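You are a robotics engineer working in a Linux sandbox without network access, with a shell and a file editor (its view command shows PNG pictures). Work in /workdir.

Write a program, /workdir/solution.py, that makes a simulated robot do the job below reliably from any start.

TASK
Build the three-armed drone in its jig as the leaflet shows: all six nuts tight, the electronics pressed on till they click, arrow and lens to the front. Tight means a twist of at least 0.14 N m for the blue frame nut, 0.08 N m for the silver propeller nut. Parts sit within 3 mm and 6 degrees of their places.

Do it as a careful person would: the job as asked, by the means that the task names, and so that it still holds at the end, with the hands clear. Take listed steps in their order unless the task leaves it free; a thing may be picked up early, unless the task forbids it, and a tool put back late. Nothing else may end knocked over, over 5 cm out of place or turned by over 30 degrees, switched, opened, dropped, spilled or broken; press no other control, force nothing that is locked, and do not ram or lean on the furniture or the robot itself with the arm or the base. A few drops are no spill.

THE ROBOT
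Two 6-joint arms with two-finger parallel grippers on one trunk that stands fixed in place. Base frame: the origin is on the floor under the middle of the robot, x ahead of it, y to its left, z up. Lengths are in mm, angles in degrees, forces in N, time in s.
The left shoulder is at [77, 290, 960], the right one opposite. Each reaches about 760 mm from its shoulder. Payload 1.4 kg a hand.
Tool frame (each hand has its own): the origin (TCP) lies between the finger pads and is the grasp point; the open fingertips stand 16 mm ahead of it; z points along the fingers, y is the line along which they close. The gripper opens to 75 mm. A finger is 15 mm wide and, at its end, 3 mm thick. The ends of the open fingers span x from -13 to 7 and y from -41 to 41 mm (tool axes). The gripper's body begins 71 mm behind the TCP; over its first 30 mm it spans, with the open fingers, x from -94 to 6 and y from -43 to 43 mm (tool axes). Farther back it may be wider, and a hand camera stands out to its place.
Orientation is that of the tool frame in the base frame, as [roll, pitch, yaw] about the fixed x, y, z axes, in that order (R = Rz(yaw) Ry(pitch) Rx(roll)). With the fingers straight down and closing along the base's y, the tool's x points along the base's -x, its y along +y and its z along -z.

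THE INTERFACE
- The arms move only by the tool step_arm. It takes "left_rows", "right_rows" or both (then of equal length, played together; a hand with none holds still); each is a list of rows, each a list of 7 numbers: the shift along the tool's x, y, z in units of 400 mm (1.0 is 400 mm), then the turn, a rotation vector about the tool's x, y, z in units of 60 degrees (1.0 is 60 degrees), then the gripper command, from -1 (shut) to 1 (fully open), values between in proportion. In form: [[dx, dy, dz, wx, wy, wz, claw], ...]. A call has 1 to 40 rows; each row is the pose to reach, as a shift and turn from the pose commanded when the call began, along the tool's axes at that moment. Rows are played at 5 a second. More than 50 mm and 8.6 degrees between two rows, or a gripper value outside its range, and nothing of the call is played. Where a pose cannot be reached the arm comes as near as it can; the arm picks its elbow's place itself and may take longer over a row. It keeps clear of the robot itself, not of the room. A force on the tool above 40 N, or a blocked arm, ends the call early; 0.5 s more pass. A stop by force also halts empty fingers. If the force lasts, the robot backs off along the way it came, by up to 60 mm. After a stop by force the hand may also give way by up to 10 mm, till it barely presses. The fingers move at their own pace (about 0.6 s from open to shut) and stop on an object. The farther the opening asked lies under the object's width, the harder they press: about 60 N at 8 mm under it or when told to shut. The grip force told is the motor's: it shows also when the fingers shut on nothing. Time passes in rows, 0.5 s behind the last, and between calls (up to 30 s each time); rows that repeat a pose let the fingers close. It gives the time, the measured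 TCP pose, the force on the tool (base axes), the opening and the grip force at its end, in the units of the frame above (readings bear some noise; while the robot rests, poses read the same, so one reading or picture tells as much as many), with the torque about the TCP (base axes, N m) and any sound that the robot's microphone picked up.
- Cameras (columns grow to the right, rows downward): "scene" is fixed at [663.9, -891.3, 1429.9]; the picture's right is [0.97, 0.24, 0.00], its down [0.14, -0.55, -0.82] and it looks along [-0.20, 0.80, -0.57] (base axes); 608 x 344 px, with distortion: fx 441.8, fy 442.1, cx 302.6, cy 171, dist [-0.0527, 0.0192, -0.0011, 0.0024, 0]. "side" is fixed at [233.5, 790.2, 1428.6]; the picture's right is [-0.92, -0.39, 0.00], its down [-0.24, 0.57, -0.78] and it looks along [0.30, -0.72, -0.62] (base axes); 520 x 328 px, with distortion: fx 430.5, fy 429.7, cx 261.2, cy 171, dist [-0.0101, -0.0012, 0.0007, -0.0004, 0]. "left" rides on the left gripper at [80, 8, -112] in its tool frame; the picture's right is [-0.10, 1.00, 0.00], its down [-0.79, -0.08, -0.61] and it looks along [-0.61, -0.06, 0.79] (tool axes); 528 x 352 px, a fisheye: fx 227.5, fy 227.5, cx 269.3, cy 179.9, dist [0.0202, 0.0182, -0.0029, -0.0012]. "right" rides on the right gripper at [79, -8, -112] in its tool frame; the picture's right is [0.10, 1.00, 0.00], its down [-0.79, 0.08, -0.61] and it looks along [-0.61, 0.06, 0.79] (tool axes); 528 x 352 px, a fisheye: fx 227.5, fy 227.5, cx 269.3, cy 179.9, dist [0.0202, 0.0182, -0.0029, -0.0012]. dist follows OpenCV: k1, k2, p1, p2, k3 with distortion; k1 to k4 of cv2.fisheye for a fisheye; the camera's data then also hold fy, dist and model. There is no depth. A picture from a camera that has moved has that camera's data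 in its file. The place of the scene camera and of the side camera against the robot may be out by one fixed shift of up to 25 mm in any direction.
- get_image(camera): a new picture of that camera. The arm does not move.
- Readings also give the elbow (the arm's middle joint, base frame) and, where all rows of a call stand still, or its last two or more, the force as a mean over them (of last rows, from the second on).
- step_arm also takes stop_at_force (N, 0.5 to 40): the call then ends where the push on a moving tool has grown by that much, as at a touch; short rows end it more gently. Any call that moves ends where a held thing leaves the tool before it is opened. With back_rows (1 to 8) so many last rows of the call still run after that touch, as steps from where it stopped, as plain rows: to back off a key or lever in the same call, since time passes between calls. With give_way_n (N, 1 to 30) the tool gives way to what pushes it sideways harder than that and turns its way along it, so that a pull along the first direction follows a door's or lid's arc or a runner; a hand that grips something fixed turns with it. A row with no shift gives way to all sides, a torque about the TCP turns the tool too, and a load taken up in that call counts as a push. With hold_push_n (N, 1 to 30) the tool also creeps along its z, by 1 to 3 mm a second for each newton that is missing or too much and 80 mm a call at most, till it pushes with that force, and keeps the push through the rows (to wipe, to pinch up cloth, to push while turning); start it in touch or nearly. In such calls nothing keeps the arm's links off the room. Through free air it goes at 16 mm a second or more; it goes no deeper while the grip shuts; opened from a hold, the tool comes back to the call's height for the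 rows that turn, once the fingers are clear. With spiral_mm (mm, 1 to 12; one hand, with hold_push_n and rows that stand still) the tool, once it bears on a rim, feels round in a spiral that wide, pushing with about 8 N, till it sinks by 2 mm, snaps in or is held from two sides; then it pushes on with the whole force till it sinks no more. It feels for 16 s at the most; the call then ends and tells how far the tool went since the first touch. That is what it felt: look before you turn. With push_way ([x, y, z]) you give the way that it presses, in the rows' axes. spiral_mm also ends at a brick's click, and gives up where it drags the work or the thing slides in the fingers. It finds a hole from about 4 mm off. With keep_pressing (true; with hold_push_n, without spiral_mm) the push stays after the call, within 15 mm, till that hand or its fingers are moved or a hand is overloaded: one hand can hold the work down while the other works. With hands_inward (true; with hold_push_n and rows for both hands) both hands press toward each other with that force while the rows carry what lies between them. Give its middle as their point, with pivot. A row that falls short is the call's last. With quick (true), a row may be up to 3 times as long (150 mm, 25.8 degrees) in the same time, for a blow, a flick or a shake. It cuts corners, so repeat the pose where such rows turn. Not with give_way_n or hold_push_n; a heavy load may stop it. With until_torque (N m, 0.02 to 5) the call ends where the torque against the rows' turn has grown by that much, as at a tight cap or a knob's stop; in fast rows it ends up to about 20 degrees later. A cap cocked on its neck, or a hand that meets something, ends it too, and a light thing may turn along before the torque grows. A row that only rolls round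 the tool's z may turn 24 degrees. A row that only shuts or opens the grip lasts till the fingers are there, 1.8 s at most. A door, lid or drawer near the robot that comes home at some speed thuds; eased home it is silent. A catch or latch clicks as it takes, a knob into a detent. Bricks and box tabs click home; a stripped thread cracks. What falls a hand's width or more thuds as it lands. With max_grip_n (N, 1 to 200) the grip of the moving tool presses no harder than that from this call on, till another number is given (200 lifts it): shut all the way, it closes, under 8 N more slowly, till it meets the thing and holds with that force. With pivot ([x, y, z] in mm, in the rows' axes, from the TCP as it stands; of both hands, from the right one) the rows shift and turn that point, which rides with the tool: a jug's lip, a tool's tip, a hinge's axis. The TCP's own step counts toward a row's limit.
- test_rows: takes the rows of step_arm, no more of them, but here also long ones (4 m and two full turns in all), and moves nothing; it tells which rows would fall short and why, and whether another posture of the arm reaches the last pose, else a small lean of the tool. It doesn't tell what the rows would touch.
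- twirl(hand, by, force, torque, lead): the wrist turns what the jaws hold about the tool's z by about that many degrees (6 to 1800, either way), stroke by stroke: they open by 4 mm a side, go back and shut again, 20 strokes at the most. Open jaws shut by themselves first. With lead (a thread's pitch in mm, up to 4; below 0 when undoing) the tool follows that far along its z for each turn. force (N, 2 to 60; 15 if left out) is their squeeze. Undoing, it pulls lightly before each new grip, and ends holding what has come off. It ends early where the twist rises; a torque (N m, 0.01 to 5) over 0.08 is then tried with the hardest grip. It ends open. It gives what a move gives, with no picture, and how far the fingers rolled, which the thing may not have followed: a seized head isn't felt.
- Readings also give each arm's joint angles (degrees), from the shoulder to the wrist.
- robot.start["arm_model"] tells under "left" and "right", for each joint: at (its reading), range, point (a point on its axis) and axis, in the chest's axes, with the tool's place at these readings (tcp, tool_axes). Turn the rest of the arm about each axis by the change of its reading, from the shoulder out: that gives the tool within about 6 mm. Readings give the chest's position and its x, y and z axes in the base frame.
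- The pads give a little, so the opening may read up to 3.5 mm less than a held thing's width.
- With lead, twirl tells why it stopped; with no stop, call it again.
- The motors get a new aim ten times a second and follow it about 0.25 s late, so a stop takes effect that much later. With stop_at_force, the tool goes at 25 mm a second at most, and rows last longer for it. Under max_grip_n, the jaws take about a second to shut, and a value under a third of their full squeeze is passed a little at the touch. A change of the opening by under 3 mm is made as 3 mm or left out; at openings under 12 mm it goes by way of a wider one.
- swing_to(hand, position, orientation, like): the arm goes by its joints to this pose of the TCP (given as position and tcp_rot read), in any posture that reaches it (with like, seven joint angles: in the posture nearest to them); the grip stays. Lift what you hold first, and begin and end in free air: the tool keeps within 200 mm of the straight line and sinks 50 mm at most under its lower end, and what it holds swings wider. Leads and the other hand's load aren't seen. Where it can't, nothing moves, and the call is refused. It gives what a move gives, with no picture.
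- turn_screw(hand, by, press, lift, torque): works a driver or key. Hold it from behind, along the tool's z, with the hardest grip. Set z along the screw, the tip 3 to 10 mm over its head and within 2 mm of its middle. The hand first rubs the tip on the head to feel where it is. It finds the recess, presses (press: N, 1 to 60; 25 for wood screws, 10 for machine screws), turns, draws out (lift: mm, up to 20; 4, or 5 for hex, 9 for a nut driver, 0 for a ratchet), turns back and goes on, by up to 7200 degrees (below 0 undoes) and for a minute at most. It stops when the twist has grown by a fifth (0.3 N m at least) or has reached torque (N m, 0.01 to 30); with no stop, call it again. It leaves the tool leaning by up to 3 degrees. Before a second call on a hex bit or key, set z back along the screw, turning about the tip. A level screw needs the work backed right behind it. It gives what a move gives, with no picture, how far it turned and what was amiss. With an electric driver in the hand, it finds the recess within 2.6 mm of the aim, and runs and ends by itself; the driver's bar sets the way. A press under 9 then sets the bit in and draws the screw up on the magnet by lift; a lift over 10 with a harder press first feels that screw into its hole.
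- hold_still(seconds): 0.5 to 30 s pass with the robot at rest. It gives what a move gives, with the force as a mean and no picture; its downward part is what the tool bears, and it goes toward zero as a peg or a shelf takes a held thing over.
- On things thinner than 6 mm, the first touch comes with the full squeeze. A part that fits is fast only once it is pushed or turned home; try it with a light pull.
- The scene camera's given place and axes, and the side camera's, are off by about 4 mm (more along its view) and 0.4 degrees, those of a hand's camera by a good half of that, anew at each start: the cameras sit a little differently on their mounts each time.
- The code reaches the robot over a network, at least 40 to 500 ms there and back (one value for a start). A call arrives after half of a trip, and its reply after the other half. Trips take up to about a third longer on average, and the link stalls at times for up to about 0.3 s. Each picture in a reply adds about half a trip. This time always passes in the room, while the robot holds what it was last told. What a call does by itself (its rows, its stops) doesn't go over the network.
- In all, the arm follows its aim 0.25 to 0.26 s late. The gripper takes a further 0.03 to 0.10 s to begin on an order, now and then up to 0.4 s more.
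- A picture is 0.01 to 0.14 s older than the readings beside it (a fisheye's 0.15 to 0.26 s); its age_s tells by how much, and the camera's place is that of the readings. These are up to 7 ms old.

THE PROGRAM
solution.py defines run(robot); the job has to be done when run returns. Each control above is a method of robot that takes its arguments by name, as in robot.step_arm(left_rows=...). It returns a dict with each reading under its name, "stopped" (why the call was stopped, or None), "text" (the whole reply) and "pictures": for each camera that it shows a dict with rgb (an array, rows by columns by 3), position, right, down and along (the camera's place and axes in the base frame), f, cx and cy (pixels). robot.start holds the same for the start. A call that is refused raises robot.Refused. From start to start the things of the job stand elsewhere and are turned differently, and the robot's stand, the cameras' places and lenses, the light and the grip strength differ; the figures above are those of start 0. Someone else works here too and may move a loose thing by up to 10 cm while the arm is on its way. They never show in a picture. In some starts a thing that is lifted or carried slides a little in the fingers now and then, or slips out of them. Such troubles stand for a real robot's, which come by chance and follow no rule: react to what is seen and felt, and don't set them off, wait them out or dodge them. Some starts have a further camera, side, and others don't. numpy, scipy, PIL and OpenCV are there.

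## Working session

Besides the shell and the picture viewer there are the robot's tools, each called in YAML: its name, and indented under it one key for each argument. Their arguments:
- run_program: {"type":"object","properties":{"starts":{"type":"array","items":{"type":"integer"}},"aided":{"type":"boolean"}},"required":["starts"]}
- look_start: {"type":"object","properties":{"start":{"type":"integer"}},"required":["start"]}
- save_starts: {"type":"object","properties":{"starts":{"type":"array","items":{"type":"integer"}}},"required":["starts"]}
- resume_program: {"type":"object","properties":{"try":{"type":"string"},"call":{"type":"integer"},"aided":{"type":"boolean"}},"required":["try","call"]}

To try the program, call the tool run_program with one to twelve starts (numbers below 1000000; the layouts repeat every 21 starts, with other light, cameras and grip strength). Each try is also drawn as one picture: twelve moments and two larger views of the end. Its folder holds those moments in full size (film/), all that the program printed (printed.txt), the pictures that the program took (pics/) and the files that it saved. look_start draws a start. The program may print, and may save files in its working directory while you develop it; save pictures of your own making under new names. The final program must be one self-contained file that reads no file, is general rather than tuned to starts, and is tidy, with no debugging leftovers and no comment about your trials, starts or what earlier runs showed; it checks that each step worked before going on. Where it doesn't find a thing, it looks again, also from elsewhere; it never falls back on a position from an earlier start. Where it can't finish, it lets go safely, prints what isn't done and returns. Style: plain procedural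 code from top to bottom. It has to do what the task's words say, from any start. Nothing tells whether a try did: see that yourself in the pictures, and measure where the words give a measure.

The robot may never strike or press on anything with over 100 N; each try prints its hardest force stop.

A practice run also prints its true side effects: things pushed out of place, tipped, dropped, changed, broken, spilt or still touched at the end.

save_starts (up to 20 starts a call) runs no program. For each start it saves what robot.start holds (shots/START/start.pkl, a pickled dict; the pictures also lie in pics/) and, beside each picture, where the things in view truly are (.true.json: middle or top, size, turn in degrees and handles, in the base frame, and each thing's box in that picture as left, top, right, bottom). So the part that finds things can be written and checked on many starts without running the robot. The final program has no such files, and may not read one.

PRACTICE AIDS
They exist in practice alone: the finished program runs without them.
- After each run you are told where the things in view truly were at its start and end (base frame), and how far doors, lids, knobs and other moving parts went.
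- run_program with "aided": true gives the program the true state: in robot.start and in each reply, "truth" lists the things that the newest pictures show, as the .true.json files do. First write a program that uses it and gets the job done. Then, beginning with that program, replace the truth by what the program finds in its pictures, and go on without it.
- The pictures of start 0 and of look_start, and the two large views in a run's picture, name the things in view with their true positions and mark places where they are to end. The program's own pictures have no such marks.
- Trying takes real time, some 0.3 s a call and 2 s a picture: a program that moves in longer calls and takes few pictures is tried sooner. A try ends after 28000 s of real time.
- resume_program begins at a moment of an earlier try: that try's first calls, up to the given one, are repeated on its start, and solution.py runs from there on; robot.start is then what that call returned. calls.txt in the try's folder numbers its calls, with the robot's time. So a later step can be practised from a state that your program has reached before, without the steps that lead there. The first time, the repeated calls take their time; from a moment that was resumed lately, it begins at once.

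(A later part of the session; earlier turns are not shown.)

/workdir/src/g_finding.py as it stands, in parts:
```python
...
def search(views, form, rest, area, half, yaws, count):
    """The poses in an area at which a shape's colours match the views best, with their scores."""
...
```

run_program:
  starts: [3,4,5,9,11,13,15,16,17,18,19]
  aided: true

```text
start 3: the program ran to its end; ended at 183 s after 89 calls; force stops 0; side effects: none; picture: runs/037_start3/film.png
truly, at the start (base frame, mm): motor arm middle [335.0, -224.0, 764.0], turned -88.0 degrees; orange propeller middle [489.0, -358.0, 745.0], turned -110.0 degrees; motor arm middle [419.0, -246.0, 764.0], turned -86.0 degrees; orange propeller middle [652.0, -270.0, 746.0], turned -66.0 degrees; motor arm middle [469.0, -222.0, 764.0], turned -90.0 degrees; orange propeller middle [391.0, -100.0, 746.0], turned -134.0 degrees; upper frame plate middle [355.0, 324.0, 766.0], turned -15.0 degrees; blue frame nut middle [411.0, 132.0, 748.0], turned -89.0 degrees; blue frame nut middle [344.0, 15.0, 748.0], turned 42.0 degrees; blue frame nut middle [341.0, 52.0, 748.0], turned -90.0 degrees; silver propeller nut middle [538.0, -106.0, 751.0], turned -80.0 degrees; silver propeller nut middle [604.0, -106.0, 751.0], turned -88.0 degrees; silver propeller nut middle [514.0, -149.0, 751.0], turned -123.0 degrees; flight controller middle [688.0, 1.0, 749.0], turned -163.0 degrees; flight battery middle [664.0, 129.0, 751.0], turned -146.0 degrees; nose camera middle [584.0, 150.0, 752.0], turned -84.0 degrees
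truly, at the end (base frame, mm): motor arm middle [335.0, -224.0, 764.0], turned -88.0 degrees; orange propeller middle [489.0, -358.0, 745.0], turned -110.0 degrees; motor arm middle [419.0, -246.0, 764.0], turned -86.0 degrees; orange propeller middle [652.0, -270.0, 746.0], turned -66.0 degrees; motor arm middle [469.0, -222.0, 764.0], turned -90.0 degrees; orange propeller middle [391.0, -100.0, 746.0], turned -134.0 degrees; upper frame plate middle [355.0, 324.0, 766.0], turned -15.0 degrees; blue frame nut middle [411.0, 132.0, 748.0], turned -89.0 degrees; blue frame nut middle [344.0, 15.0, 748.0], turned 42.0 degrees; blue frame nut middle [341.0, 52.0, 748.0], turned -90.0 degrees; silver propeller nut middle [396.0, -39.0, 751.0], turned 115.0 degrees; silver propeller nut middle [604.0, -106.0, 751.0], turned -88.0 degrees; silver propeller nut middle [514.0, -149.0, 751.0], turned -123.0 degrees; flight controller middle [457.0, 239.0, 749.0], turned -119.0 degrees; flight battery middle [664.0, 129.0, 751.0], turned -146.0 degrees; nose camera middle [584.0, 150.0, 752.0], turned -84.0 degrees

start 4: the program ran to its end; ended at 427 s after 185 calls; force stops 0; side effects: none; picture: runs/037_start4/film.png
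truly, at the start (base frame, mm): motor arm middle [337.0, -318.0, 764.0], turned -106.0 degrees; orange propeller middle [671.0, -255.0, 746.0], turned -139.0 degrees; motor arm middle [406.0, -285.0, 764.0], turned -91.0 degrees; orange propeller middle [742.0, -330.0, 744.0], turned 12.0 degrees; motor arm middle [463.0, -323.0, 764.0], turned -84.0 degrees; orange propeller middle [520.0, -276.0, 746.0], turned 104.0 degrees; upper frame plate middle [407.0, 200.0, 766.0], turned -46.0 degrees; blue frame nut middle [387.0, 74.0, 748.0], turned 141.0 degrees; blue frame nut middle [325.0, 38.0, 748.0], turned -83.0 degrees; blue frame nut middle [373.0, -82.0, 748.0], turned -26.0 degrees; silver propeller nut middle [599.0, -130.0, 751.0], turned -105.0 degrees; silver propeller nut middle [575.0, -212.0, 751.0], turned -91.0 degrees; silver propeller nut middle [542.0, -165.0, 751.0], turned 99.0 degrees; flight controller middle [618.0, 36.0, 749.0], turned -86.0 degrees; flight battery middle [590.0, 168.0, 751.0], turned 148.0 degrees; nose camera middle [469.0, -423.0, 752.0], turned 71.0 degrees
truly, at the end (base frame, mm): motor arm middle [337.0, -318.0, 764.0], turned -106.0 degrees; orange propeller middle [671.0, -255.0, 746.0], turned -139.0 degrees; motor arm middle [406.0, -285.0, 764.0], turned -91.0 degrees; orange propeller middle [336.0, 243.0, 746.0], turned 60.0 degrees; motor arm middle [463.0, -323.0, 764.0], turned -84.0 degrees; orange propeller middle [520.0, -276.0, 746.0], turned 104.0 degrees; upper frame plate middle [407.0, 200.0, 766.0], turned -46.0 degrees; blue frame nut middle [387.0, 74.0, 748.0], turned 141.0 degrees; blue frame nut middle [325.0, 38.0, 748.0], turned -83.0 degrees; blue frame nut middle [373.0, -82.0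, 748.0], turned -26.0 degrees; silver propeller nut middle [397.0, -3.0, 751.0], turned -16.0 degrees; silver propeller nut middle [575.0, -212.0, 751.0], turned -91.0 degrees; silver propeller nut middle [542.0, -165.0, 751.0], turned 99.0 degrees; flight controller middle [351.0, -139.0, 749.0], turned -75.0 degrees; flight battery middle [590.0, 168.0, 751.0], turned 148.0 degrees; nose camera middle [469.0, -423.0, 752.0], turned 71.0 degrees
Setback: the GPS is not where it was.
Setback: the receiver is not where it was.
Setback: the receiver is not where it was.
Setback: the receiver is not where it was.
Setback: the receiver is not where it was.
Setback: the receiver is not where it was.

start 5: the program ran to its end; ended at 234 s after 112 calls; force stops 0; side effects: none; picture: runs/037_start5/film.png
truly, at the start (base frame, mm): motor arm middle [341.0, -192.0, 764.0], turned -95.0 degrees; orange propeller middle [698.0, -22.0, 746.0], turned 149.0 degrees; motor arm middle [427.0, -256.0, 764.0], turned -86.0 degrees; orange propeller middle [556.0, -315.0, 746.0], turned -118.0 degrees; motor arm middle [484.0, -236.0, 764.0], turned 93.0 degrees; orange propeller middle [665.0, -188.0, 746.0], turned 4.0 degrees; upper frame plate middle [402.0, 331.0, 766.0], turned -23.0 degrees; blue frame nut middle [371.0, 153.0, 748.0], turned -96.0 degrees; blue frame nut middle [330.0, 96.0, 748.0], turned -170.0 degrees; blue frame nut middle [359.0, 51.0, 748.0], turned -85.0 degrees; silver propeller nut middle [577.0, -60.0, 751.0], turned -7.0 degrees; silver propeller nut middle [574.0, -105.0, 751.0], turned -117.0 degrees; silver propeller nut middle [661.0, 49.0, 751.0], turned -81.0 degrees; flight controller middle [328.0, -66.0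, 749.0], turned -177.0 degrees; flight battery middle [678.0, 121.0, 751.0], turned 168.0 degrees; nose camera middle [410.0, -151.0, 752.0], turned 77.0 degrees
truly, at the end (base frame, mm): motor arm middle [341.0, -192.0, 764.0], turned -95.0 degrees; orange propeller middle [762.0, -200.0, 744.0], turned 151.0 degrees; motor arm middle [427.0, -256.0, 764.0], turned -86.0 degrees; orange propeller middle [556.0, -315.0, 746.0], turned -118.0 degrees; motor arm middle [484.0, -236.0, 764.0], turned 93.0 degrees; orange propeller middle [665.0, -188.0, 746.0], turned 4.0 degrees; upper frame plate middle [402.0, 331.0, 766.0], turned -23.0 degrees; blue frame nut middle [371.0, 153.0, 748.0], turned -96.0 degrees; blue frame nut middle [330.0, 96.0, 748.0], turned -170.0 degrees; blue frame nut middle [359.0, 51.0, 748.0], turned -85.0 degrees; silver propeller nut middle [577.0, -60.0, 751.0], turned -7.0 degrees; silver propeller nut middle [574.0, -105.0, 751.0], turned -117.0 degrees; silver propeller nut middle [418.0, 95.0, 751.0], turned -22.0 degrees; flight controller middle [328.0, -66.0, 749.0], turned -177.0 degrees; flight battery middle [678.0, 121.0, 751.0], turned 168.0 degrees; nose camera middle [410.0, -151.0, 752.0], turned 77.0 degrees

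start 9: the program ran to its end; ended at 196 s after 96 calls; force stops 0; side effects: none; picture: runs/037_start9/film.png
truly, at the start (base frame, mm): motor arm middle [330.0, -243.0, 764.0], turned -98.0 degrees; orange propeller middle [690.0, 20.0, 746.0], turned 77.0 degrees; motor arm middle [404.0, -283.0, 764.0], turned -97.0 degrees; orange propeller middle [422.0, -424.0, 746.0], turned -3.0 degrees; motor arm middle [475.0, -274.0, 764.0], turned -76.0 degrees; orange propeller middle [609.0, -264.0, 746.0], turned 44.0 degrees; upper frame plate middle [433.0, 240.0, 768.0], turned -90.0 degrees; blue frame nut middle [380.0, 116.0, 748.0], turned 117.0 degrees; blue frame nut middle [350.0, -22.0, 748.0], turned -71.0 degrees; blue frame nut middle [392.0, 57.0, 748.0], turned -102.0 degrees; silver propeller nut middle [552.0, -141.0, 751.0], turned 19.0 degrees; silver propeller nut middle [588.0, -169.0, 751.0], turned -75.0 degrees; silver propeller nut middle [620.0, -131.0, 751.0], turned -56.0 degrees; flight controller middle [602.0, 51.0, 749.0], turned -86.0 degrees; flight battery middle [717.0, 289.0, 750.0], turned 58.0 degrees; nose camera middle [532.0, 82.0, 752.0], turned -114.0 degrees
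truly, at the end (base frame, mm): motor arm middle [330.0, -243.0, 764.0], turned -98.0 degrees; orange propeller middle [724.0, 33.0, 744.0], turned -167.0 degrees; motor arm middle [404.0, -283.0, 764.0], turned -97.0 degrees; orange propeller middle [422.0, -424.0, 746.0], turned -3.0 degrees; motor arm middle [475.0, -274.0, 764.0], turned -76.0 degrees; orange propeller middle [609.0, -264.0, 746.0], turned 44.0 degrees; upper frame plate middle [433.0, 240.0, 768.0], turned -90.0 degrees; blue frame nut middle [380.0, 116.0, 748.0], turned 117.0 degrees; blue frame nut middle [350.0, -22.0, 748.0], turned -71.0 degrees; blue frame nut middle [392.0, 57.0, 748.0], turned -102.0 degrees; silver propeller nut middle [552.0, -141.0, 751.0], turned 19.0 degrees; silver propeller nut middle [588.0, -169.0, 751.0], turned -75.0 degrees; silver propeller nut middle [620.0, -131.0, 751.0], turned -56.0 degrees; flight controller middle [602.0, 51.0, 749.0], turned -86.0 degrees; flight battery middle [717.0, 289.0, 750.0], turned 58.0 degrees; nose camera middle [532.0, 82.0, 752.0], turned -114.0 degrees

start 11: the program ran to its end; ended at 243 s after 109 calls; force stops 0; side effects: none; picture: runs/037_start11/film.png
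truly, at the start (base frame, mm): motor arm middle [356.0, -261.0, 764.0], turned -89.0 degrees; orange propeller middle [586.0, -358.0, 746.0], turned 112.0 degrees; motor arm middle [402.0, -302.0, 764.0], turned -92.0 degrees; orange propeller middle [677.0, -212.0, 746.0], turned 34.0 degrees; motor arm middle [472.0, -255.0, 764.0], turned 99.0 degrees; orange propeller middle [675.0, -362.0, 746.0], turned -66.0 degrees; upper frame plate middle [502.0, 302.0, 764.0], turned 124.0 degrees; blue frame nut middle [332.0, 115.0, 748.0], turned -119.0 degrees; blue frame nut middle [372.0, 94.0, 748.0], turned 90.0 degrees; blue frame nut middle [428.0, 108.0, 748.0], turned -79.0 degrees; silver propeller nut middle [535.0, -146.0, 751.0], turned -105.0 degrees; silver propeller nut middle [585.0, -112.0, 751.0], turned -161.0 degrees; silver propeller nut middle [642.0, -108.0, 751.0], turned -87.0 degrees; flight controller middle [533.0, -254.0, 749.0], turned 88.0 degrees; flight battery middle [687.0, -12.0, 751.0], turned -14.0 degrees; nose camera middle [342.0, -130.0, 752.0], turned 169.0 degrees
truly, at the end (base frame, mm): motor arm middle [356.0, -261.0, 764.0], turned -89.0 degrees; orange propeller middle [586.0, -358.0, 746.0], turned 112.0 degrees; motor arm middle [402.0, -302.0, 764.0], turned -92.0 degrees; orange propeller middle [677.0, -212.0, 746.0], turned 34.0 degrees; motor arm middle [472.0, -255.0, 764.0], turned 99.0 degrees; orange propeller middle [675.0, -362.0, 746.0], turned -66.0 degrees; upper frame plate middle [502.0, 302.0, 764.0], turned 124.0 degrees; blue frame nut middle [332.0, 115.0, 748.0], turned -119.0 degrees; blue frame nut middle [372.0, 94.0, 748.0], turned 90.0 degrees; blue frame nut middle [428.0, 108.0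, 748.0], turned -79.0 degrees; silver propeller nut middle [395.0, -151.0, 751.0], turned -167.0 degrees; silver propeller nut middle [415.0, 46.0, 751.0], turned -72.0 degrees; silver propeller nut middle [642.0, -108.0, 751.0], turned -87.0 degrees; flight controller middle [533.0, -254.0, 749.0], turned 88.0 degrees; flight battery middle [334.0, -9.0, 751.0], turned -77.0 degrees; nose camera middle [342.0, -130.0, 752.0], turned 169.0 degrees

start 13: the program ran to its end; ended at 386 s after 189 calls; force stops 0; side effects: none; picture: runs/037_start13/film.png
truly, at the start (base frame, mm): motor arm middle [328.0, -279.0, 764.0], turned -83.0 degrees; orange propeller middle [441.0, -214.0, 746.0], turned 1.0 degrees; motor arm middle [407.0, -306.0, 764.0], turned -77.0 degrees; orange propeller middle [700.0, -328.0, 745.0], turned 27.0 degrees; motor arm middle [532.0, -285.0, 764.0], turned -92.0 degrees; orange propeller middle [522.0, -468.0, 744.0], turned 170.0 degrees; upper frame plate middle [519.0, 273.0, 760.0], turned 25.0 degrees; blue frame nut middle [382.0, 5.0, 748.0], turned -44.0 degrees; blue frame nut middle [383.0, -93.0, 748.0], turned -96.0 degrees; blue frame nut middle [338.0, -1.0, 748.0], turned -108.0 degrees; silver propeller nut middle [613.0, -141.0, 751.0], turned -70.0 degrees; silver propeller nut middle [590.0, -263.0, 751.0], turned -121.0 degrees; silver propeller nut middle [650.0, -124.0, 751.0], turned 106.0 degrees; flight controller middle [699.0, -41.0, 749.0], turned -40.0 degrees; flight battery middle [550.0, 122.0, 751.0], turned -48.0 degrees; nose camera middle [340.0, -136.0, 752.0], turned 1.0 degrees
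truly, at the end (base frame, mm): motor arm middle [328.0, -279.0, 764.0], turned -83.0 degrees; orange propeller middle [356.0, 38.0, 746.0], turned 15.0 degrees; motor arm middle [407.0, -306.0, 764.0], turned -77.0 degrees; orange propeller middle [700.0, -328.0, 745.0], turned 27.0 degrees; motor arm middle [532.0, -285.0, 764.0], turned -92.0 degrees; orange propeller middle [522.0, -468.0, 744.0], turned 170.0 degrees; upper frame plate middle [519.0, 273.0, 760.0], turned 25.0 degrees; blue frame nut middle [382.0, 5.0, 748.0], turned -44.0 degrees; blue frame nut middle [415.0, -140.0, 748.0], turned 72.0 degrees; blue frame nut middle [338.0, -1.0, 748.0], turned -108.0 degrees; silver propeller nut middle [613.0, -141.0, 751.0], turned -70.0 degrees; silver propeller nut middle [590.0, -263.0, 751.0], turned -121.0 degrees; silver propeller nut middle [494.0, -274.0, 751.0], turned 31.0 degrees; flight controller middle [716.0, -31.0, 748.0], turned -58.0 degrees; flight battery middle [550.0, 122.0, 751.0], turned -48.0 degrees; nose camera middle [340.0, -136.0, 752.0], turned 1.0 degrees
Setback: the controller slipped out of the fingers.

start 15: the program ran to its end; ended at 136 s after 60 calls; force stops 0; side effects: none; picture: runs/037_start15/film.png
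truly, at the start (base frame, mm): motor arm middle [347.0, -135.0, 764.0], turned -96.0 degrees; orange propeller middle [504.0, -389.0, 746.0], turned 156.0 degrees; motor arm middle [410.0, -220.0, 764.0], turned -77.0 degrees; orange propeller middle [722.0, -344.0, 744.0], turned -179.0 degrees; motor arm middle [543.0, -254.0, 764.0], turned -62.0 degrees; orange propeller middle [623.0, -235.0, 746.0], turned -85.0 degrees; upper frame plate middle [450.0, 288.0, 766.0], turned -84.0 degrees; blue frame nut middle [387.0, 44.0, 748.0], turned -105.0 degrees; blue frame nut middle [447.0, 168.0, 748.0], turned -109.0 degrees; blue frame nut middle [337.0, 16.0, 748.0], turned 61.0 degrees; silver propeller nut middle [551.0, -108.0, 751.0], turned -93.0 degrees; silver propeller nut middle [641.0, -150.0, 751.0], turned -135.0 degrees; silver propeller nut middle [688.0, -34.0, 751.0], turned -77.0 degrees; flight controller middle [637.0, 128.0, 749.0], turned 91.0 degrees; flight battery middle [315.0, 202.0, 751.0], turned 83.0 degrees; nose camera middle [313.0, -243.0, 752.0], turned 7.0 degrees
truly, at the end (base frame, mm): motor arm middle [347.0, -135.0, 764.0], turned -96.0 degrees; orange propeller middle [504.0, -389.0, 746.0], turned 156.0 degrees; motor arm middle [410.0, -220.0, 764.0], turned -77.0 degrees; orange propeller middle [722.0, -344.0, 744.0], turned -179.0 degrees; motor arm middle [543.0, -254.0, 764.0], turned -62.0 degrees; orange propeller middle [623.0, -235.0, 746.0], turned -85.0 degrees; upper frame plate middle [450.0, 288.0, 766.0], turned -84.0 degrees; blue frame nut middle [387.0, 44.0, 748.0], turned -105.0 degrees; blue frame nut middle [447.0, 168.0, 748.0], turned -109.0 degrees; blue frame nut middle [337.0, 16.0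, 748.0], turned 61.0 degrees; silver propeller nut middle [551.0, -108.0, 751.0], turned -93.0 degrees; silver propeller nut middle [641.0, -150.0, 751.0], turned -135.0 degrees; silver propeller nut middle [474.0, -230.0, 751.0], turned -179.0 degrees; flight controller middle [637.0, 128.0, 749.0], turned 91.0 degrees; flight battery middle [315.0, 202.0, 751.0], turned 83.0 degrees; nose camera middle [313.0, -243.0, 752.0], turned 7.0 degrees

start 16: the program ran to its end; ended at 247 s after 140 calls; force stops 0; side effects: none; picture: runs/037_start16/film.png
truly, at the start (base frame, mm): motor arm middle [360.0, -214.0, 764.0], turned -86.0 degrees; orange propeller middle [560.0, -342.0, 746.0], turned 9.0 degrees; motor arm middle [418.0, -190.0, 764.0], turned -86.0 degrees; orange propeller middle [608.0, -283.0, 746.0], turned 176.0 degrees; motor arm middle [505.0, -208.0, 764.0], turned -89.0 degrees; orange propeller middle [584.0, -199.0, 746.0], turned -124.0 degrees; upper frame plate middle [364.0, 322.0, 767.0], turned -28.0 degrees; blue frame nut middle [338.0, 179.0, 748.0], turned -106.0 degrees; blue frame nut middle [323.0, 119.0, 748.0], turned -114.0 degrees; blue frame nut middle [344.0, -34.0, 748.0], turned 138.0 degrees; silver propeller nut middle [576.0, -30.0, 751.0], turned -83.0 degrees; silver propeller nut middle [557.0, -103.0, 751.0], turned -64.0 degrees; silver propeller nut middle [681.0, 4.0, 751.0], turned -109.0 degrees; flight controller middle [554.0, 293.0, 749.0], turned 123.0 degrees; flight battery middle [698.0, 77.0, 751.0], turned -47.0 degrees; nose camera middle [304.0, -185.0, 752.0], turned -98.0 degrees
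truly, at the end (base frame, mm): motor arm middle [360.0, -214.0, 764.0], turned -86.0 degrees; orange propeller middle [560.0, -342.0, 746.0], turned 9.0 degrees; motor arm middle [418.0, -190.0, 764.0], turned -86.0 degrees; orange propeller middle [608.0, -283.0, 746.0], turned 176.0 degrees; motor arm middle [505.0, -208.0, 764.0], turned -89.0 degrees; orange propeller middle [584.0, -199.0, 746.0], turned -124.0 degrees; upper frame plate middle [364.0, 322.0, 767.0], turned -28.0 degrees; blue frame nut middle [338.0, 179.0, 748.0], turned -106.0 degrees; blue frame nut middle [323.0, 119.0, 748.0], turned -114.0 degrees; blue frame nut middle [344.0, -34.0, 748.0], turned 138.0 degrees; silver propeller nut middle [576.0, -30.0, 751.0], turned -83.0 degrees; silver propeller nut middle [557.0, -103.0, 751.0], turned -64.0 degrees; silver propeller nut middle [417.0, 97.0, 751.0], turned -35.0 degrees; flight controller middle [554.0, 293.0, 749.0], turned 123.0 degrees; flight battery middle [345.0, 22.0, 751.0], turned -2.0 degrees; nose camera middle [304.0, -185.0, 752.0], turned -98.0 degrees

start 17: the program ran to its end; ended at 400 s after 163 calls; force stops 0; side effects: none; picture: runs/037_start17/film.png
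truly, at the start (base frame, mm): motor arm middle [375.0, -192.0, 764.0], turned -97.0 degrees; orange propeller middle [736.0, -125.0, 746.0], turned 179.0 degrees; motor arm middle [444.0, -150.0, 764.0], turned -85.0 degrees; orange propeller middle [619.0, -250.0, 746.0], turned -121.0 degrees; motor arm middle [541.0, -218.0, 764.0], turned -96.0 degrees; orange propeller middle [747.0, -12.0, 746.0], turned 68.0 degrees; upper frame plate middle [498.0, 390.0, 765.0], turned 133.0 degrees; blue frame nut middle [386.0, 240.0, 748.0], turned -110.0 degrees; blue frame nut middle [475.0, 182.0, 748.0], turned -77.0 degrees; blue frame nut middle [457.0, 227.0, 748.0], turned -169.0 degrees; silver propeller nut middle [587.0, -17.0, 751.0], turned -65.0 degrees; silver propeller nut middle [511.0, -89.0, 751.0], turned -83.0 degrees; silver propeller nut middle [644.0, 9.0, 751.0], turned -55.0 degrees; flight controller middle [594.0, -86.0, 749.0], turned -170.0 degrees; flight battery middle [646.0, 290.0, 751.0], turned -120.0 degrees; nose camera middle [384.0, 74.0, 752.0], turned 117.0 degrees
truly, at the end (base frame, mm): motor arm middle [375.0, -192.0, 764.0], turned -97.0 degrees; orange propeller middle [409.0, 174.0, 746.0], turned -150.0 degrees; motor arm middle [444.0, -150.0, 764.0], turned -85.0 degrees; orange propeller middle [619.0, -250.0, 746.0], turned -121.0 degrees; motor arm middle [541.0, -218.0, 764.0], turned -96.0 degrees; orange propeller middle [750.0, -11.0, 745.0], turned 39.0 degrees; upper frame plate middle [498.0, 390.0, 765.0], turned 133.0 degrees; blue frame nut middle [386.0, 240.0, 748.0], turned -110.0 degrees; blue frame nut middle [475.0, 182.0, 748.0], turned -77.0 degrees; blue frame nut middle [457.0, 227.0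, 748.0], turned -169.0 degrees; silver propeller nut middle [447.0, 154.0, 751.0], turned -65.0 degrees; silver propeller nut middle [405.0, 30.0, 751.0], turned -69.0 degrees; silver propeller nut middle [407.0, 112.0, 751.0], turned -146.0 degrees; flight controller middle [426.0, -52.0, 749.0], turned -75.0 degrees; flight battery middle [646.0, 290.0, 751.0], turned -120.0 degrees; nose camera middle [384.0, 74.0, 752.0], turned 117.0 degrees

start 18: the program ran to its end; ended at 427 s after 167 calls; force stops 0; side effects: none; picture: runs/037_start18/film.png
truly, at the start (base frame, mm): motor arm middle [461.0, 86.0, 764.0], turned -32.0 degrees; orange propeller middle [659.0, 272.0, 746.0], turned -41.0 degrees; motor arm middle [557.0, 104.0, 764.0], turned -46.0 degrees; orange propeller middle [802.0, 248.0, 746.0], turned 152.0 degrees; motor arm middle [629.0, 195.0, 764.0], turned -18.0 degrees; orange propeller middle [705.0, 93.0, 746.0], turned -143.0 degrees; upper frame plate middle [122.0, 518.0, 760.0], turned 151.0 degrees; blue frame nut middle [246.0, 357.0, 748.0], turned -16.0 degrees; blue frame nut middle [331.0, 184.0, 748.0], turned -59.0 degrees; blue frame nut middle [266.0, 279.0, 748.0], turned -71.0 degrees; silver propeller nut middle [473.0, 435.0, 751.0], turned -40.0 degrees; silver propeller nut middle [551.0, 366.0, 751.0], turned -48.0 degrees; silver propeller nut middle [565.0, 451.0, 751.0], turned -25.0 degrees; flight controller middle [295.0, 337.0, 749.0], turned 148.0 degrees; flight battery middle [340.0, 524.0, 751.0], turned 53.0 degrees; nose camera middle [353.0, 232.0, 752.0], turned 73.0 degrees
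truly, at the end (base frame, mm): motor arm middle [461.0, 86.0, 764.0], turned -32.0 degrees; orange propeller middle [463.0, 483.0, 746.0], turned 45.0 degrees; motor arm middle [557.0, 104.0, 764.0], turned -46.0 degrees; orange propeller middle [810.0, 255.0, 744.0], turned -180.0 degrees; motor arm middle [629.0, 195.0, 764.0], turned -18.0 degrees; orange propeller middle [403.0, 566.0, 746.0], turned -135.0 degrees; upper frame plate middle [122.0, 518.0, 760.0], turned 151.0 degrees; blue frame nut middle [246.0, 357.0, 748.0], turned -16.0 degrees; blue frame nut middle [331.0, 184.0, 748.0], turned -59.0 degrees; blue frame nut middle [266.0, 279.0, 748.0], turned -71.0 degrees; silver propeller nut middle [415.0, 412.0, 751.0], turned 21.0 degrees; silver propeller nut middle [551.0, 366.0, 751.0], turned -48.0 degrees; silver propeller nut middle [400.0, 454.0, 751.0], turned -55.0 degrees; flight controller middle [295.0, 337.0, 749.0], turned 148.0 degrees; flight battery middle [340.0, 525.0, 751.0], turned 54.0 degrees; nose camera middle [373.0, 147.0, 752.0], turned -30.0 degrees
Setback: the fingers did not close on the propeller.
Setback: the fingers did not close on the propeller.

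start 19: the program ran to its end; ended at 237 s after 124 calls; force stops 0; side effects: none; picture: runs/037_start19/film.png
truly, at the start (base frame, mm): motor arm middle [357.0, -261.0, 764.0], turned -97.0 degrees; orange propeller middle [417.0, -125.0, 746.0], turned -4.0 degrees; motor arm middle [417.0, -220.0, 764.0], turned -94.0 degrees; orange propeller middle [522.0, -356.0, 744.0], turned -162.0 degrees; motor arm middle [469.0, -225.0, 764.0], turned -92.0 degrees; orange propeller middle [664.0, -209.0, 746.0], turned 107.0 degrees; upper frame plate middle [477.0, 351.0, 765.0], turned -8.0 degrees; blue frame nut middle [337.0, 170.0, 748.0], turned -101.0 degrees; blue frame nut middle [418.0, 232.0, 748.0], turned -64.0 degrees; blue frame nut middle [338.0, -36.0, 748.0], turned -72.0 degrees; silver propeller nut middle [551.0, -90.0, 751.0], turned -107.0 degrees; silver propeller nut middle [682.0, 25.0, 751.0], turned -123.0 degrees; silver propeller nut middle [667.0, -53.0, 751.0], turned -125.0 degrees; flight controller middle [559.0, 134.0, 749.0], turned 87.0 degrees; flight battery middle [387.0, 172.0, 751.0], turned 90.0 degrees; nose camera middle [314.0, -91.0, 752.0], turned -177.0 degrees
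truly, at the end (base frame, mm): motor arm middle [357.0, -261.0, 764.0], turned -97.0 degrees; orange propeller middle [396.0, -59.0, 746.0], turned 29.0 degrees; motor arm middle [417.0, -220.0, 764.0], turned -94.0 degrees; orange propeller middle [522.0, -356.0, 744.0], turned -162.0 degrees; motor arm middle [469.0, -225.0, 764.0], turned -92.0 degrees; orange propeller middle [664.0, -209.0, 746.0], turned 107.0 degrees; upper frame plate middle [477.0, 351.0, 765.0], turned -8.0 degrees; blue frame nut middle [337.0, 170.0, 748.0], turned -101.0 degrees; blue frame nut middle [418.0, 232.0, 748.0], turned -64.0 degrees; blue frame nut middle [338.0, -36.0, 748.0], turned -72.0 degrees; silver propeller nut middle [551.0, -90.0, 751.0], turned -107.0 degrees; silver propeller nut middle [682.0, 25.0, 751.0], turned -123.0 degrees; silver propeller nut middle [667.0, -53.0, 751.0], turned -125.0 degrees; flight controller middle [559.0, 134.0, 749.0], turned 87.0 degrees; flight battery middle [387.0, 172.0, 751.0], turned 90.0 degrees; nose camera middle [314.0, -91.0, 752.0], turned -177.0 degrees
```

```bash
cd /workdir; python dev/sm.py 037 | tr -d '\n' | sed 's/==/\n==/g; s/TIME.*sim/sim/' | cut -c1-700; echo; for s in 5 9; do echo; echo == $s; sed -n '/SHIFT/,$p' runs/037_start$s/log.txt | grep -v "stops so far: [0-9]'\]" | grep -v "sight\|     no" | cut -c1-220 | head -30; done
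```

```text
== 037_start3  0@42 t72: hard controller R-8(stage) hard prop nut R2(stage) 0@88 t177: sim 237.1


== 5
SHIFT [ 2.49  3.96 -0.35] [-3.45  2.98  0.41]
DUMP seat0 42 t 77.8
HARD propeller -inf -28.82 [698.73 -23.88]
COMB propeller right [ 27.73 -15.99   2.41] 48.0
  comb down [-0.33  1.13 -1.73 -0.38  0.07  0.12] [-1.72 -0.04 -1.01  2.42  5.08 -2.36]
  combed [ 1.67  4.7  -0.91  0.51 -0.59  0.2 ] [ 2.7  0.8 -1. ]
  found propeller 0.78 0.69 [698.4  -22.41 742.17] 23.43 0.81
HARD propeller nut -inf 0.6 [662.02  47.41]
PLAN propeller nut left -1.4 False (0, 0, 50, 5.5) [415.1   99.78]
take propeller nut left (0, 0, 50, 5.5) 0.91 [ 0.24 -0.85 -0.49 -0.24  0.15  1.69] [662.26  46.55 741.66]
   TRUTH silver propeller nut [185.35  25.88   8.  ] [16.0, 16.0, 19.0] -80.61 {'tilt': 0, 'foot_top_z': [742.0, 761.0]}
  miss [-0.55 -1.8  -0.79] 0.85 None 1.46
  miss [-0.32  1.25  1.06] 0.81 -0.16 1.71
  width 14.8 [-0.12  0.67 -1.52 -0.38  0.23 -0.31]
    held [-0.36 -0.   -0.28 -0.01  0.02  0.  ] 0.68
  put down [ 5.09 -3.84  0.75 -0.57 -1.6   0.39] [-1.1  0.8  4.2]
  found propeller nut 0.97 0.82 [419.06  94.32 741.97] 0.42 0.11
DUMP seat0 73 t 157.7
FAR propeller 696.14
PLAN propeller right -18.16 False (2, 0, 50, 2.5) [313.78  20.4 ]
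take propeller right (2, 0, 50, 2.5) 0.88 [ 0.36  0.55 -1.05 -1.59  4.18  0.54] [698.76 -21.86 741.12]
   TRUTH orange propeller [222.82 -42.87   3.  ] [101.0, 14.0, 8.0] -155.61 {'tilt': 6, 'foot_top_z': [736.0, 755.0]}
  miss [-2.2  -1.77  0.66] 0.85 None 4.3
  miss [ 0.81 -0.92 -3.6 ] 0.87 None 5.14
  miss [0.81 0.74 1.69] 0.77 None 4.29
  miss [ 0.46  1.1  -0.34] 0.83 None 4.79
  width 0.0 [-0.38  0.81  0.86 -0.15  0.28  0.67]
SETBACK the fingers did not close on the propeller 85
  found propeller 0.8 0.97 [705.61 -39.73 741.78] 19.19 2.59
FAR propeller 696.1

== 9
SHIFT [11.43 -0.46 -0.35] [-17.92  -0.12   1.58]
DUMP seat0 46 t 87.9
HARD propeller -inf -inf [691.53  20.72]
COMB propeller left [ 27.71 -16.     0.27] 45.0
  comb down [-0.    1.12 -1.01  0.01 -0.13 -0.19] [-2.17 -2.   -0.34  0.1  -1.21  0.13]
  combed [ 2.36  1.98 -1.8  -0.05 -0.56  0.11] [ 0.8 -0.2  0.6]
  found propeller 0.85 0.98 [693.35  22.01 742.37] 155.08 0.51
DUMP seat0 60 t 126.3
FAR propeller 691.68
PLAN propeller left -18.1 False (5, 0, 43, 2.5) [354.64 -69.56]
take propeller left (5, 0, 43, 2.5) 0.96 [-1.41  0.67  0.37  0.08  0.4  -0.23] [691.94  22.68 742.73]
   TRUTH orange propeller [217.61  47.16   3.  ] [101.0, 14.0, 8.0] 154.99 {'tilt': 0, 'foot_top_z': [742.0, 750.0]}
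  miss [-0.55  2.75 -4.35] 0.88 None 0.27
  miss [ 0.13 -1.38  0.17] 0.81 2.09 -0.43
  width 0.0 [-0.62 -1.2   0.36  0.35  0.6   0.12]
SETBACK the fingers did not close on the propeller 67
  found propeller 0.86 0.93 [703.32  20.8  741.8 ] 151.36 1.9
FAR propeller 701.29
PLAN propeller left -19.9 False (5, 0, 46, 2.5) [354.64 -69.56]
take propeller left (5, 0, 46, 2.5) 0.95 [-0.04  0.24 -0.69  0.26  0.65  0.12] [703.28  21.04 741.11]
   TRUTH orange propeller [229.61  44.16   1.  ] [101.0, 14.0, 8.0] 150.99 {'tilt': 3, 'foot_top_z': [738.0, 751.0]}
  miss [ 0.45  1.55 -3.68] 0.91 None 3.45
  miss [ 0.7  -1.06 -0.33] 0.9 None 2.63
  width 0.0 [-0.58 -0.59  1.01  0.83  0.16 -0.03]
SETBACK the fingers did not close on the propeller 78
  found propeller 0.79 0.96 [716.68  38.93 741.77] 3.53 1.13
FAR propeller 706.67
PLAN propeller left -22.12 False (4, 165, 46, 2.5) [354.64 -69.56]
take propeller left (4, 165, 46, 2.5) 0.93 [-0.09 -0.94 -1.35 -0.35  0.44 -0.4 ] [716.59  37.99 740.42]
   TRUTH orange propeller [242.61  63.16   1.  ] [101.0, 14.0, 8.0] -177.01 {'tilt': 1, 'foot_top_z': [739.0, 749.0]}
```

```bash
cd /workdir && for s in 4 13; do echo; echo == $s; sed -n '/SHIFT/,$p' runs/037_start$s/log.txt | grep -v "stops so far: [0-9]'\]" | grep -v "sight\|     no\|TRUTH\|held\|put down" | cut -c1-170 | head -64; done; python - <<'E'
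import re
s=open('/workdir/dev/sm.py').read()
s=s.replace("""('' if float(m[3])>-8 else '{%s}'%re.search(r'\\((.*)\\)',l)[1].replace(' ',''))""","""('' if float(m[3])>-8 else '{%s}'%re.search(r'\\((.*)\\)',l)[1].replace(' ',''))""")
print(s[-900:])
E
python dev/sm.py 037 2>&1 | tail -5
```

```text
== 4
SHIFT [9.61 1.7  0.52] [-10.69   3.91   1.23]
DUMP seat0 46 t 90.5
HARD GPS -inf -14.01 [712.91 -80.83]
PLAN GPS right -9.61 False (0, 0, 54, 4) [394.94  -0.67]
take GPS right (0, 0, 54, 4) 0.33 [-0.97 -1.03 -0.96  0.24 -0.06 -0.03] [711.94 -81.86 741.03]
SETBACK the GPS is not where it was 48
  found GPS 0.76 0.56 [ 865.06 -192.58  742.41] 0.69 0.33
HARD GPS -inf -inf [ 865.06 -192.58]
HARD receiver -35.85 -35.85 [703.99   2.  ]
PLAN receiver left -27.29 False (2, 165, 54, 2.5) [354.25 -39.95]
take receiver left (2, 165, 54, 2.5) 0.88 [ 0.14 -0.19 -2.13 -0.73 -0.12 -1.29] [704.13   1.81 739.95]
  miss [ 2.55  2.44 -2.65] 0.78 None 6.58
  miss [-1.87 -0.04  5.43] 0.0 1.47 5.4
SETBACK the receiver is not where it was 59
  found receiver 0.82 0.89 [702.27   3.02 742.1 ] 168.91 0.55
HARD GPS -inf -inf [ 865.06 -192.58]
HARD receiver -31.99 -31.99 [702.27   3.02]
PLAN receiver left -25.36 False (2, 165, 54, 2.5) [415.11  99.48]
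take receiver left (2, 165, 54, 2.5) 0.81 [ 1.36 -0.03 -1.46 -0.83  0.01  4.15] [703.64   3.   740.64]
  miss [-0.44 -3.19 -4.41] 0.94 None 6.62
  miss [-0.83  1.53  4.88] 0.0 1.16 4.85
SETBACK the receiver is not where it was 69
  found receiver 0.83 0.9 [703.59   2.68 741.77] -6.07 0.54
HARD GPS -inf -inf [ 865.06 -192.58]
HARD receiver -34.43 -34.43 [703.59   2.68]
PLAN receiver left -26.59 False (2, 165, 54, 2.5) [ 413.48 -140.34]
take receiver left (2, 165, 54, 2.5) 0.85 [ 0.27 -1.44 -1.08 -0.84 -0.21 -1.24] [703.86   1.23 740.69]
  miss [ 0.86  0.77 -3.03] 0.76 None 6.64
  miss [-0.61  0.17  5.48] 0.0 0.1 5.44
SETBACK the receiver is not where it was 79
  found receiver 0.82 0.83 [702.83   2.67 741.91] 171.2 0.36
HARD GPS -inf -inf [ 865.06 -192.58]
HARD receiver -32.9 -32.9 [702.83   2.67]
PLAN receiver left -25.82 False (2, 165, 54, 2.5) [415.11  99.48]
take receiver left (2, 165, 54, 2.5) 0.79 [ 1.45 -1.04 -1.1  -1.08  0.01  2.35] [704.28   1.63 740.82]
  miss [ 0.89 -2.13 -3.64] 0.87 None 6.63
  miss [-1.73  1.9   5.43] 0.0 0.72 5.38
SETBACK the receiver is not where it was 89
  found receiver 0.84 0.88 [702.18  -0.2  742.1 ] -173.25 0.21
HARD GPS -inf -inf [ 865.06 -192.58]
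HARD receiver -33.88 -33.88 [702.18  -0.2 ]
PLAN receiver left -26.31 False (2, 150, 54, 2.5) [ 413.48 -140.34]
take receiver left (2, 150, 54, 2.5) 0.81 [ 2.51  1.84 -1.33 -0.62 -0.32 -9.93] [704.69   1.64 740.77]
  miss [ 2.6   1.01 -2.93] 0.8 None 6.51
  miss [-1.66 -0.43  5.37] 0.92 1.72 5.98
  miss [-5.72  1.48 -9.64] 0.16 1.72 5.24
SETBACK the receiver is not where it was 103
  found receiver 0.85 0.83 [702.73   0.14 742.04] -174.05 0.25
HARD GPS -inf -inf [ 865.06 -192.58]
HARD receiver -35.09 -35.09 [702.73   0.14]
PLAN receiver left -26.92 False (2, 150, 54, 2.5) [ 413.48 -140.34]
take receiver left (2, 150, 54, 2.5) 0.81 [ 2.86  0.98 -1.67 -0.29 -0.69 -7.57] [705.6    1.12 740.37]
  miss [ 2.92  2.15 -3.69] 0.8 None 6.47
  miss [-1.95 -0.39  5.61] 0.74 0.41 5.48
  miss [ 0.52 -1.2   0.05] 0.68 0.41 5.5
  width 20.8 [-0.66 -0.74  0.85  0.4   0.81  0.48]
  found receiver 0.96 0.98 [ 410.24 -141.03  741.94] 12.04 0.58
HARD GPS -inf -inf [ 865.06 -192.58]
HARD propeller nut -17.84 1.24 [ 598.6  -131.77]
PLAN propeller nut right 1.24 False (0, 0, 28, 5.5) [394.54  -0.31]
take propeller nut right (0, 0, 28, 5.5) 0.76 [ 0.14  0.43  0.02 -0.05 -0.01 -0.49] [ 598.74 -131.34  742.06]
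  miss [-1.05 -2.11 -2.38] 0.75 None 0.97
  miss [0.8  0.27 0.95] 0.67 0.38 0.95
  width 14.2 [-1.15  0.27 -0.46  0.23  0.18  0.21]

== 13
SHIFT [ 2.08 -1.43  1.17] [-0.23  5.84  0.69]
DUMP seat0 46 t 94.5
HARD controller -inf -17.64 [701.35 -42.64]
PLAN controller right -14.64 False (2, 345, 52, 7.5) [376.61  59.36]
take controller right (2, 345, 52, 7.5) 0.82 [-0.01 -0.21  0.08  0.5   2.61  1.01] [701.34 -42.84 741.85]
  miss [-2.32 -1.93 -2.83] 0.81 None 5.39
  miss [ 2.32  0.1  -0.26] 0.58 None 4.04
  width 33.6 [-1.14 -1.27  1.59 -0.74 -0.89 -0.62]
SETBACK the controller slipped out of the fingers 56
HARD frame nut -inf 4.46 [384.41 -92.79]
PLAN frame nut right 4.46 False (0, 0, 0, 7.5) [ 415.35 -140.35]
take frame nut right (0, 0, 0, 7.5) 0.9 [-0.06 -0.13  0.31  0.36  0.34 -1.13] [384.35 -92.92 742.41]
  miss [-0.76  0.44 -0.17] 0.79 None 0.51
  miss [-0.31  0.29  0.54] 0.62 -0.34 0.5
  width 16.8 [-0.42  0.04 -0.54 -0.12 -0.35 -0.43]
    slid [-1.15  0.09  0.34  0.92 -4.49 -0.5 ] 0.64
  found frame nut 0.92 1.0 [ 416.61 -139.74  742.04] 0.82 0.52
HARD propeller nut -inf 0.6 [ 651.5  -125.28]
PLAN propeller nut right 0.16 False (0, 0, 37, 5.5) [ 494.66 -280.68]
take propeller nut right (0, 0, 37, 5.5) 0.82 [ 0.    0.14  0.14 -0.05  0.02  0.91] [ 651.5  -125.14  742.21]
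  miss [-3.26  0.96 -2.68] 0.78 None 1.03
  miss [1.57 0.54 1.07] 0.79 1.15 0.94
  width 14.7 [-1.97  0.1   0.15 -0.07  0.13 -0.27]
  found propeller nut 0.78 0.52 [ 494.87 -276.56  742.01] 0.7 0.02
HARD propeller -16.06 0.7 [ 441.71 -214.59]
PLAN propeller right 0.7 False (0, 0, 20, 4) [356.5   39.31]
take propeller right (0, 0, 20, 4) 0.98 [-0.63 -0.22  1.3   0.11 -1.6  -0.52] [ 441.08 -214.81  743.43]
  miss [-0.98  0.01  1.53] 0.93 None 1.17
  miss [-0.4  -1.38  1.11] 0.89 1.25 1.04
  width 13.7 [-0.04 -1.36 -1.2   0.33 -0.11  0.31]
    slid [-3.53  2.21 -2.34  0.49  2.52  0.98] 0.37
    slid [-0.89 -0.56 -0.51 12.48  2.79  1.31] 0.74
  found propeller 0.73 0.98 [358.11  37.65 742.27] 15.57 0.34
DUMP seat0 188 t 379.5
DUMP end 188 t 379.5
TIME 286.29 cpu 36.17 sim 385.9 {'step_arm': (113, 165), 'get_image': (75, 70), 'swing_to': (1, 1)}
)
        elif l.startswith('    slid'): out.append('~')
        elif l.startswith('stroke'): out.append(' stroke %s%s'%(w[1][0].upper(),w[2]))
        elif l.startswith('TIGHT'): out.append(' '+' '.join(w[1:]))
        elif l.startswith('COMB'): out.append(' COMB')
        elif l.startswith('HARD'): out.append(' hard')
        elif l.startswith('TOP PRESS'): out.append(' TOP')
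        elif l.startswith('CHECK'): m=re.search(r'([\d.]+) \[',l); out.append(' ck%s'%m[1])
        elif l.startswith('SETBACK'): out.append(' [!'+l[8:].replace('the ','')+']')
        elif l.startswith('OUTLIER'): out.append('o')
        elif l.startswith('HEARD'):
            for k in ('snap','pop','blocked','thud','crack','left the tool'):
                if k in l: out.append(' <%s %s>'%(k,w[1]))
        elif l.startswith('TIME'): out.append('\n '+' '.join(w[:6]))
    print('==',d.split('/')[-1],''.join(out))

 TIME 315.53 cpu 49.96 sim 426.3
== 037_start19 
 0@42 t83: hard prop R3(stage)
 0@123 t230:
 TIME 194.2 cpu 21.61 sim 237.1
```

```bash
cd /workdir && cat dev/pv.py; sed -n 1,60p dev/ld.py; ls runs/037_start4/pics | sed -n 18,50p | tr '\n' ' '
```

```text
# usage: pv.py run firstcall lastcall [crop]  -> /tmp/pv.png : the program's pictures between two calls
import sys,glob,re,cv2,numpy as np
run='/workdir/runs/'+sys.argv[1]; a,b=int(sys.argv[2]),int(sys.argv[3]); crop=len(sys.argv)>4
calls=[int(re.match(r'\s*(\d+)',l).group(1)) for l in open(run+'/calls.txt') if 'get_image' in l]
pics=sorted(glob.glob(run+'/pics/*.png'),key=lambda p:int(re.match(r'\d+',p.split('/')[-1]).group()))
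pics=pics[len(pics)-len(calls):] if len(pics)>=len(calls) else pics; calls=calls[len(calls)-len(pics):]
ims=[]
for c,p in zip(calls,pics):
    if a<=c<=b:
        im=cv2.imread(p)
        if crop: im=cv2.resize(im[100:270,170:370],None,fx=2,fy=2,interpolation=cv2.INTER_CUBIC)
        cv2.putText(im,str(c),(3,16),0,0.6,(0,255,255),2); ims.append(im)
if len(ims)>12: ims=[ims[int(i)] for i in np.linspace(0,len(ims)-1,12)]
cols=4 if crop else 3; H=max(i.shape[0] for i in ims);W=max(i.shape[1] for i in ims); cols=min(cols,len(ims))
out=np.zeros(((len(ims)+cols-1)//cols*H,cols*W,3),np.uint8)
for k,i in enumerate(ims): out[k//cols*H:k//cols*H+i.shape[0],k%cols*W:k%cols*W+i.shape[1]]=i
cv2.imwrite('/tmp/pv.png',out); print(len(ims))
import glob,sys,pickle,json
sys.path.insert(0,'/workdir/dev')
for _f in sorted(glob.glob('/workdir/src/*.py')):
    exec(compile(open(_f).read(),_f,'exec'))
def sheet(ims,cols,path,scale=1):
    ims=[np.clip(i,0,255).astype(np.uint8) for i in ims]
    ims=[cv2.resize(i,None,fx=scale,fy=scale,interpolation=cv2.INTER_CUBIC) if scale!=1 else i for i in ims]
    H=max(i.shape[0] for i in ims);W=max(i.shape[1] for i in ims)
    rows=(len(ims)+cols-1)//cols
    out=np.zeros((rows*H,cols*W,3),np.uint8)
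    for k,i in enumerate(ims):
        out[k//cols*H:k//cols*H+i.shape[0],k%cols*W:k%cols*W+i.shape[1]]=i
        cv2.putText(out,str(k),(k%cols*W+3,k//cols*H+14),0,0.5,(255,255,0),1)
    cv2.imwrite(path,out[:,:,::-1])
def overlay(view,bodies,centre=None,size=(200,150),z=3,others=(),gain=1.0):
    c=view['c'] if centre is None else project(view,np.array(centre,float))
    o=c-np.array(size)/2
    M=np.array([[z,0,-o[0]*z],[0,z,-o[1]*z]],float)
    im=np.clip(cv2.warpAffine(view['rgb']*gain,M,(int(size[0]*z),int(size[1]*z)),flags=cv2.INTER_CUBIC),0,255).astype(np.uint8).copy()
    for k,(f,a) in enumerate(bodies):
        e=outline(view,f,a,list(others)+[b for j,b in enumerate(bodies) if j!=k],spacing=max(1.0,4/z),most=3000)
        for p in e['pixels']:
            q=(p-o)*z
            if 0<=q[0]<im.shape[1]-1 and 0<=q[1]<im.shape[0]-1: im[int(round(q[1])),int(round(q[0]))]=(0,255,0)
    return im
def orthov(view,at,w,h,res):
    u,v=np.meshgrid(np.arange(-w/2,w/2,res),np.arange(h/2,-h/2,-res))
    X=carry(at,np.stack([u,v,0*u],-1))
    return cv2.remap(view['rgb'],np.float32(project(view,X)),None,cv2.INTER_CUBIC)
np.set_printoptions(suppress=True,precision=2,linewidth=200)
def say(*a): print(*[round(float(x),2) if isinstance(x,(float,np.floating)) else x for x in a],flush=True)
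def load_pic(path):
    p=json.load(open(path[:-4]+'.json')); p['rgb']=cv2.imread(path)[:,:,::-1].copy(); return p
_NM={}
def load_view(job,path,width,start=0):
    h='left' if 'left' in path else 'right'
    if (start,h) not in _NM:
        st=pickle.load(open(f'/workdir/shots/{start}/start.pkl','rb')); j={k:{} for k in HANDS}; take_readings0(j,st)
        _NM[start,h]=inverse(j[h]['read'])@make_view(st['pictures'][h])['at']
    p=load_pic(path); job[h].update(read=make_view(p)['at']@inverse(_NM[start,h]),width=width)
    return snap(job,h,p)
_x=open('/workdir/dev/xlib2.py').read(); exec(_x[_x.index('NAMES='):_x.index('def dump')])
def cal_survey(s):
    import os
    f=f'/tmp/cal{s}.pkl'
    if os.path.exists(f): return pickle.load(open(f,'rb'))
    D=pickle.load(open(f'/workdir/runs/022_start{s}/survey.pkl','rb'))
    class R: start=D['start']
    job=begin(R); true=pickle.load(open('/workdir/dev/SS.pkl','rb'))[s][0]; del job['robot']
    at=pose([6,-5,0])@true@pose(turn=[0,0,3]); job['model'][:3]=at[0,3],at[1,3],heading(at); set_jig(job,at); V=[]
    for k,r in enumerate(D['views']):
        job[r['hand']].update(read=r['read'],width=r['width']); v=snap(job,r['hand'],r['picture']); anchor(job,v,k%10<3); set_jig(job,jig_pose(job['model'])); V.append(v)
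    for v in V: place_view(job,v,job['jig']@v['seen'] if v['seen'] is not None else true_pose(job,v['hand'],v['read']))
    pickle.dump((job,V,dict(truth=D['truth'])),open(f,'wb')); return job,V,D
def truth(*a): pass
def pic_at(run,call):
    import re
    run='/workdir/runs/'+run
    calls=[int(re.match(r'\s*(\d+)',l).group(1)) for l in open(run+'/calls.txt') if 'get_image' in l]
    pics=sorted(glob.glob(run+'/pics/*.png'),key=lambda p:int(re.match(r'\d+',p.split('/')[-1]).group()))
017_left.png 019_left.json 019_left.png 023_right.json 023_right.png 026_right.json 026_right.png 029_right.json 029_right.png 031_right.json 031_right.png 035_left.json 035_left.png 038_left.json 038_left.png 040_left.json 040_left.png 042_left.json 042_left.png 046_right.json 046_right.png 049_right.json 049_right.png 051_right.json 051_right.png 053_right.json 053_right.png 056_right.json 056_right.png 058_right.json 058_right.png 061_right.json 061_right.png 
```

```bash
cd /workdir && python dev/pv.py 037_start4 47 69; sed -n 60,90p dev/ld.py
```

```text
9
    pics=sorted(glob.glob(run+'/pics/*.png'),key=lambda p:int(re.match(r'\d+',p.split('/')[-1]).group()))
    return pics[len(pics)-len(calls)+calls.index(call)]
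def view_at(job,run,call,width):
    path=pic_at(run,call); h='left' if 'left' in path else 'right'; run='/workdir/runs/'+run
    p=load_pic(path); job[h].update(read=make_view(p)['at']@inverse(NOMINAL[h]),width=width)
    return snap(job,h,p)
def take_readings0(j,st): j["clicks"]=0; take_readings(j,dict(st,text=""))
def _nom():
    st=pickle.load(open('/workdir/shots/0/start.pkl','rb')); j={k:{} for k in HANDS}; take_readings0(j,st)
    return {h:inverse(j[h]['read'])@make_view(st['pictures'][h])['at'] for h in HANDS}
NOMINAL=_nom()
def use_start(s):
    st=pickle.load(open(f'/workdir/shots/{s%21}/start.pkl','rb')); j={k:{} for k in HANDS}; take_readings0(j,st)
    NOMINAL.update({h:inverse(j[h]['read'])@make_view(st['pictures'][h])['at'] for h in HANDS})
def calls_of(run):
    import re
    return [int(re.match(r'\s*(\d+)',l).group(1)) for l in open('/workdir/runs/'+run+'/calls.txt') if 'get_image' in l]
def load_job(run,name):
    job=pickle.load(open(f'/workdir/runs/{run}/{name}.pkl','rb')); job['robot']=type('R',(),dict(n=0))
    s=int(run.split('start')[1])
    if s<21: use_start(s)
    return job
def lastdump(run,pat,call):
    f=[(int(x[:-4].split('_')[-1]),x.split('/')[-1][:-4]) for x in glob.glob(f'/workdir/runs/{run}/{pat}*.pkl')]
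    return max(x for x in f if x[0]<=call)[1]
def pair(run,call):
    job=load_job(run,lastdump(run,'held',call)); h=[h for h in HANDS if job[h]['held']][0]
    return job,h,[view_at(job,run,call-1,job[h]['width']),view_at(job,run,call,75)]
```

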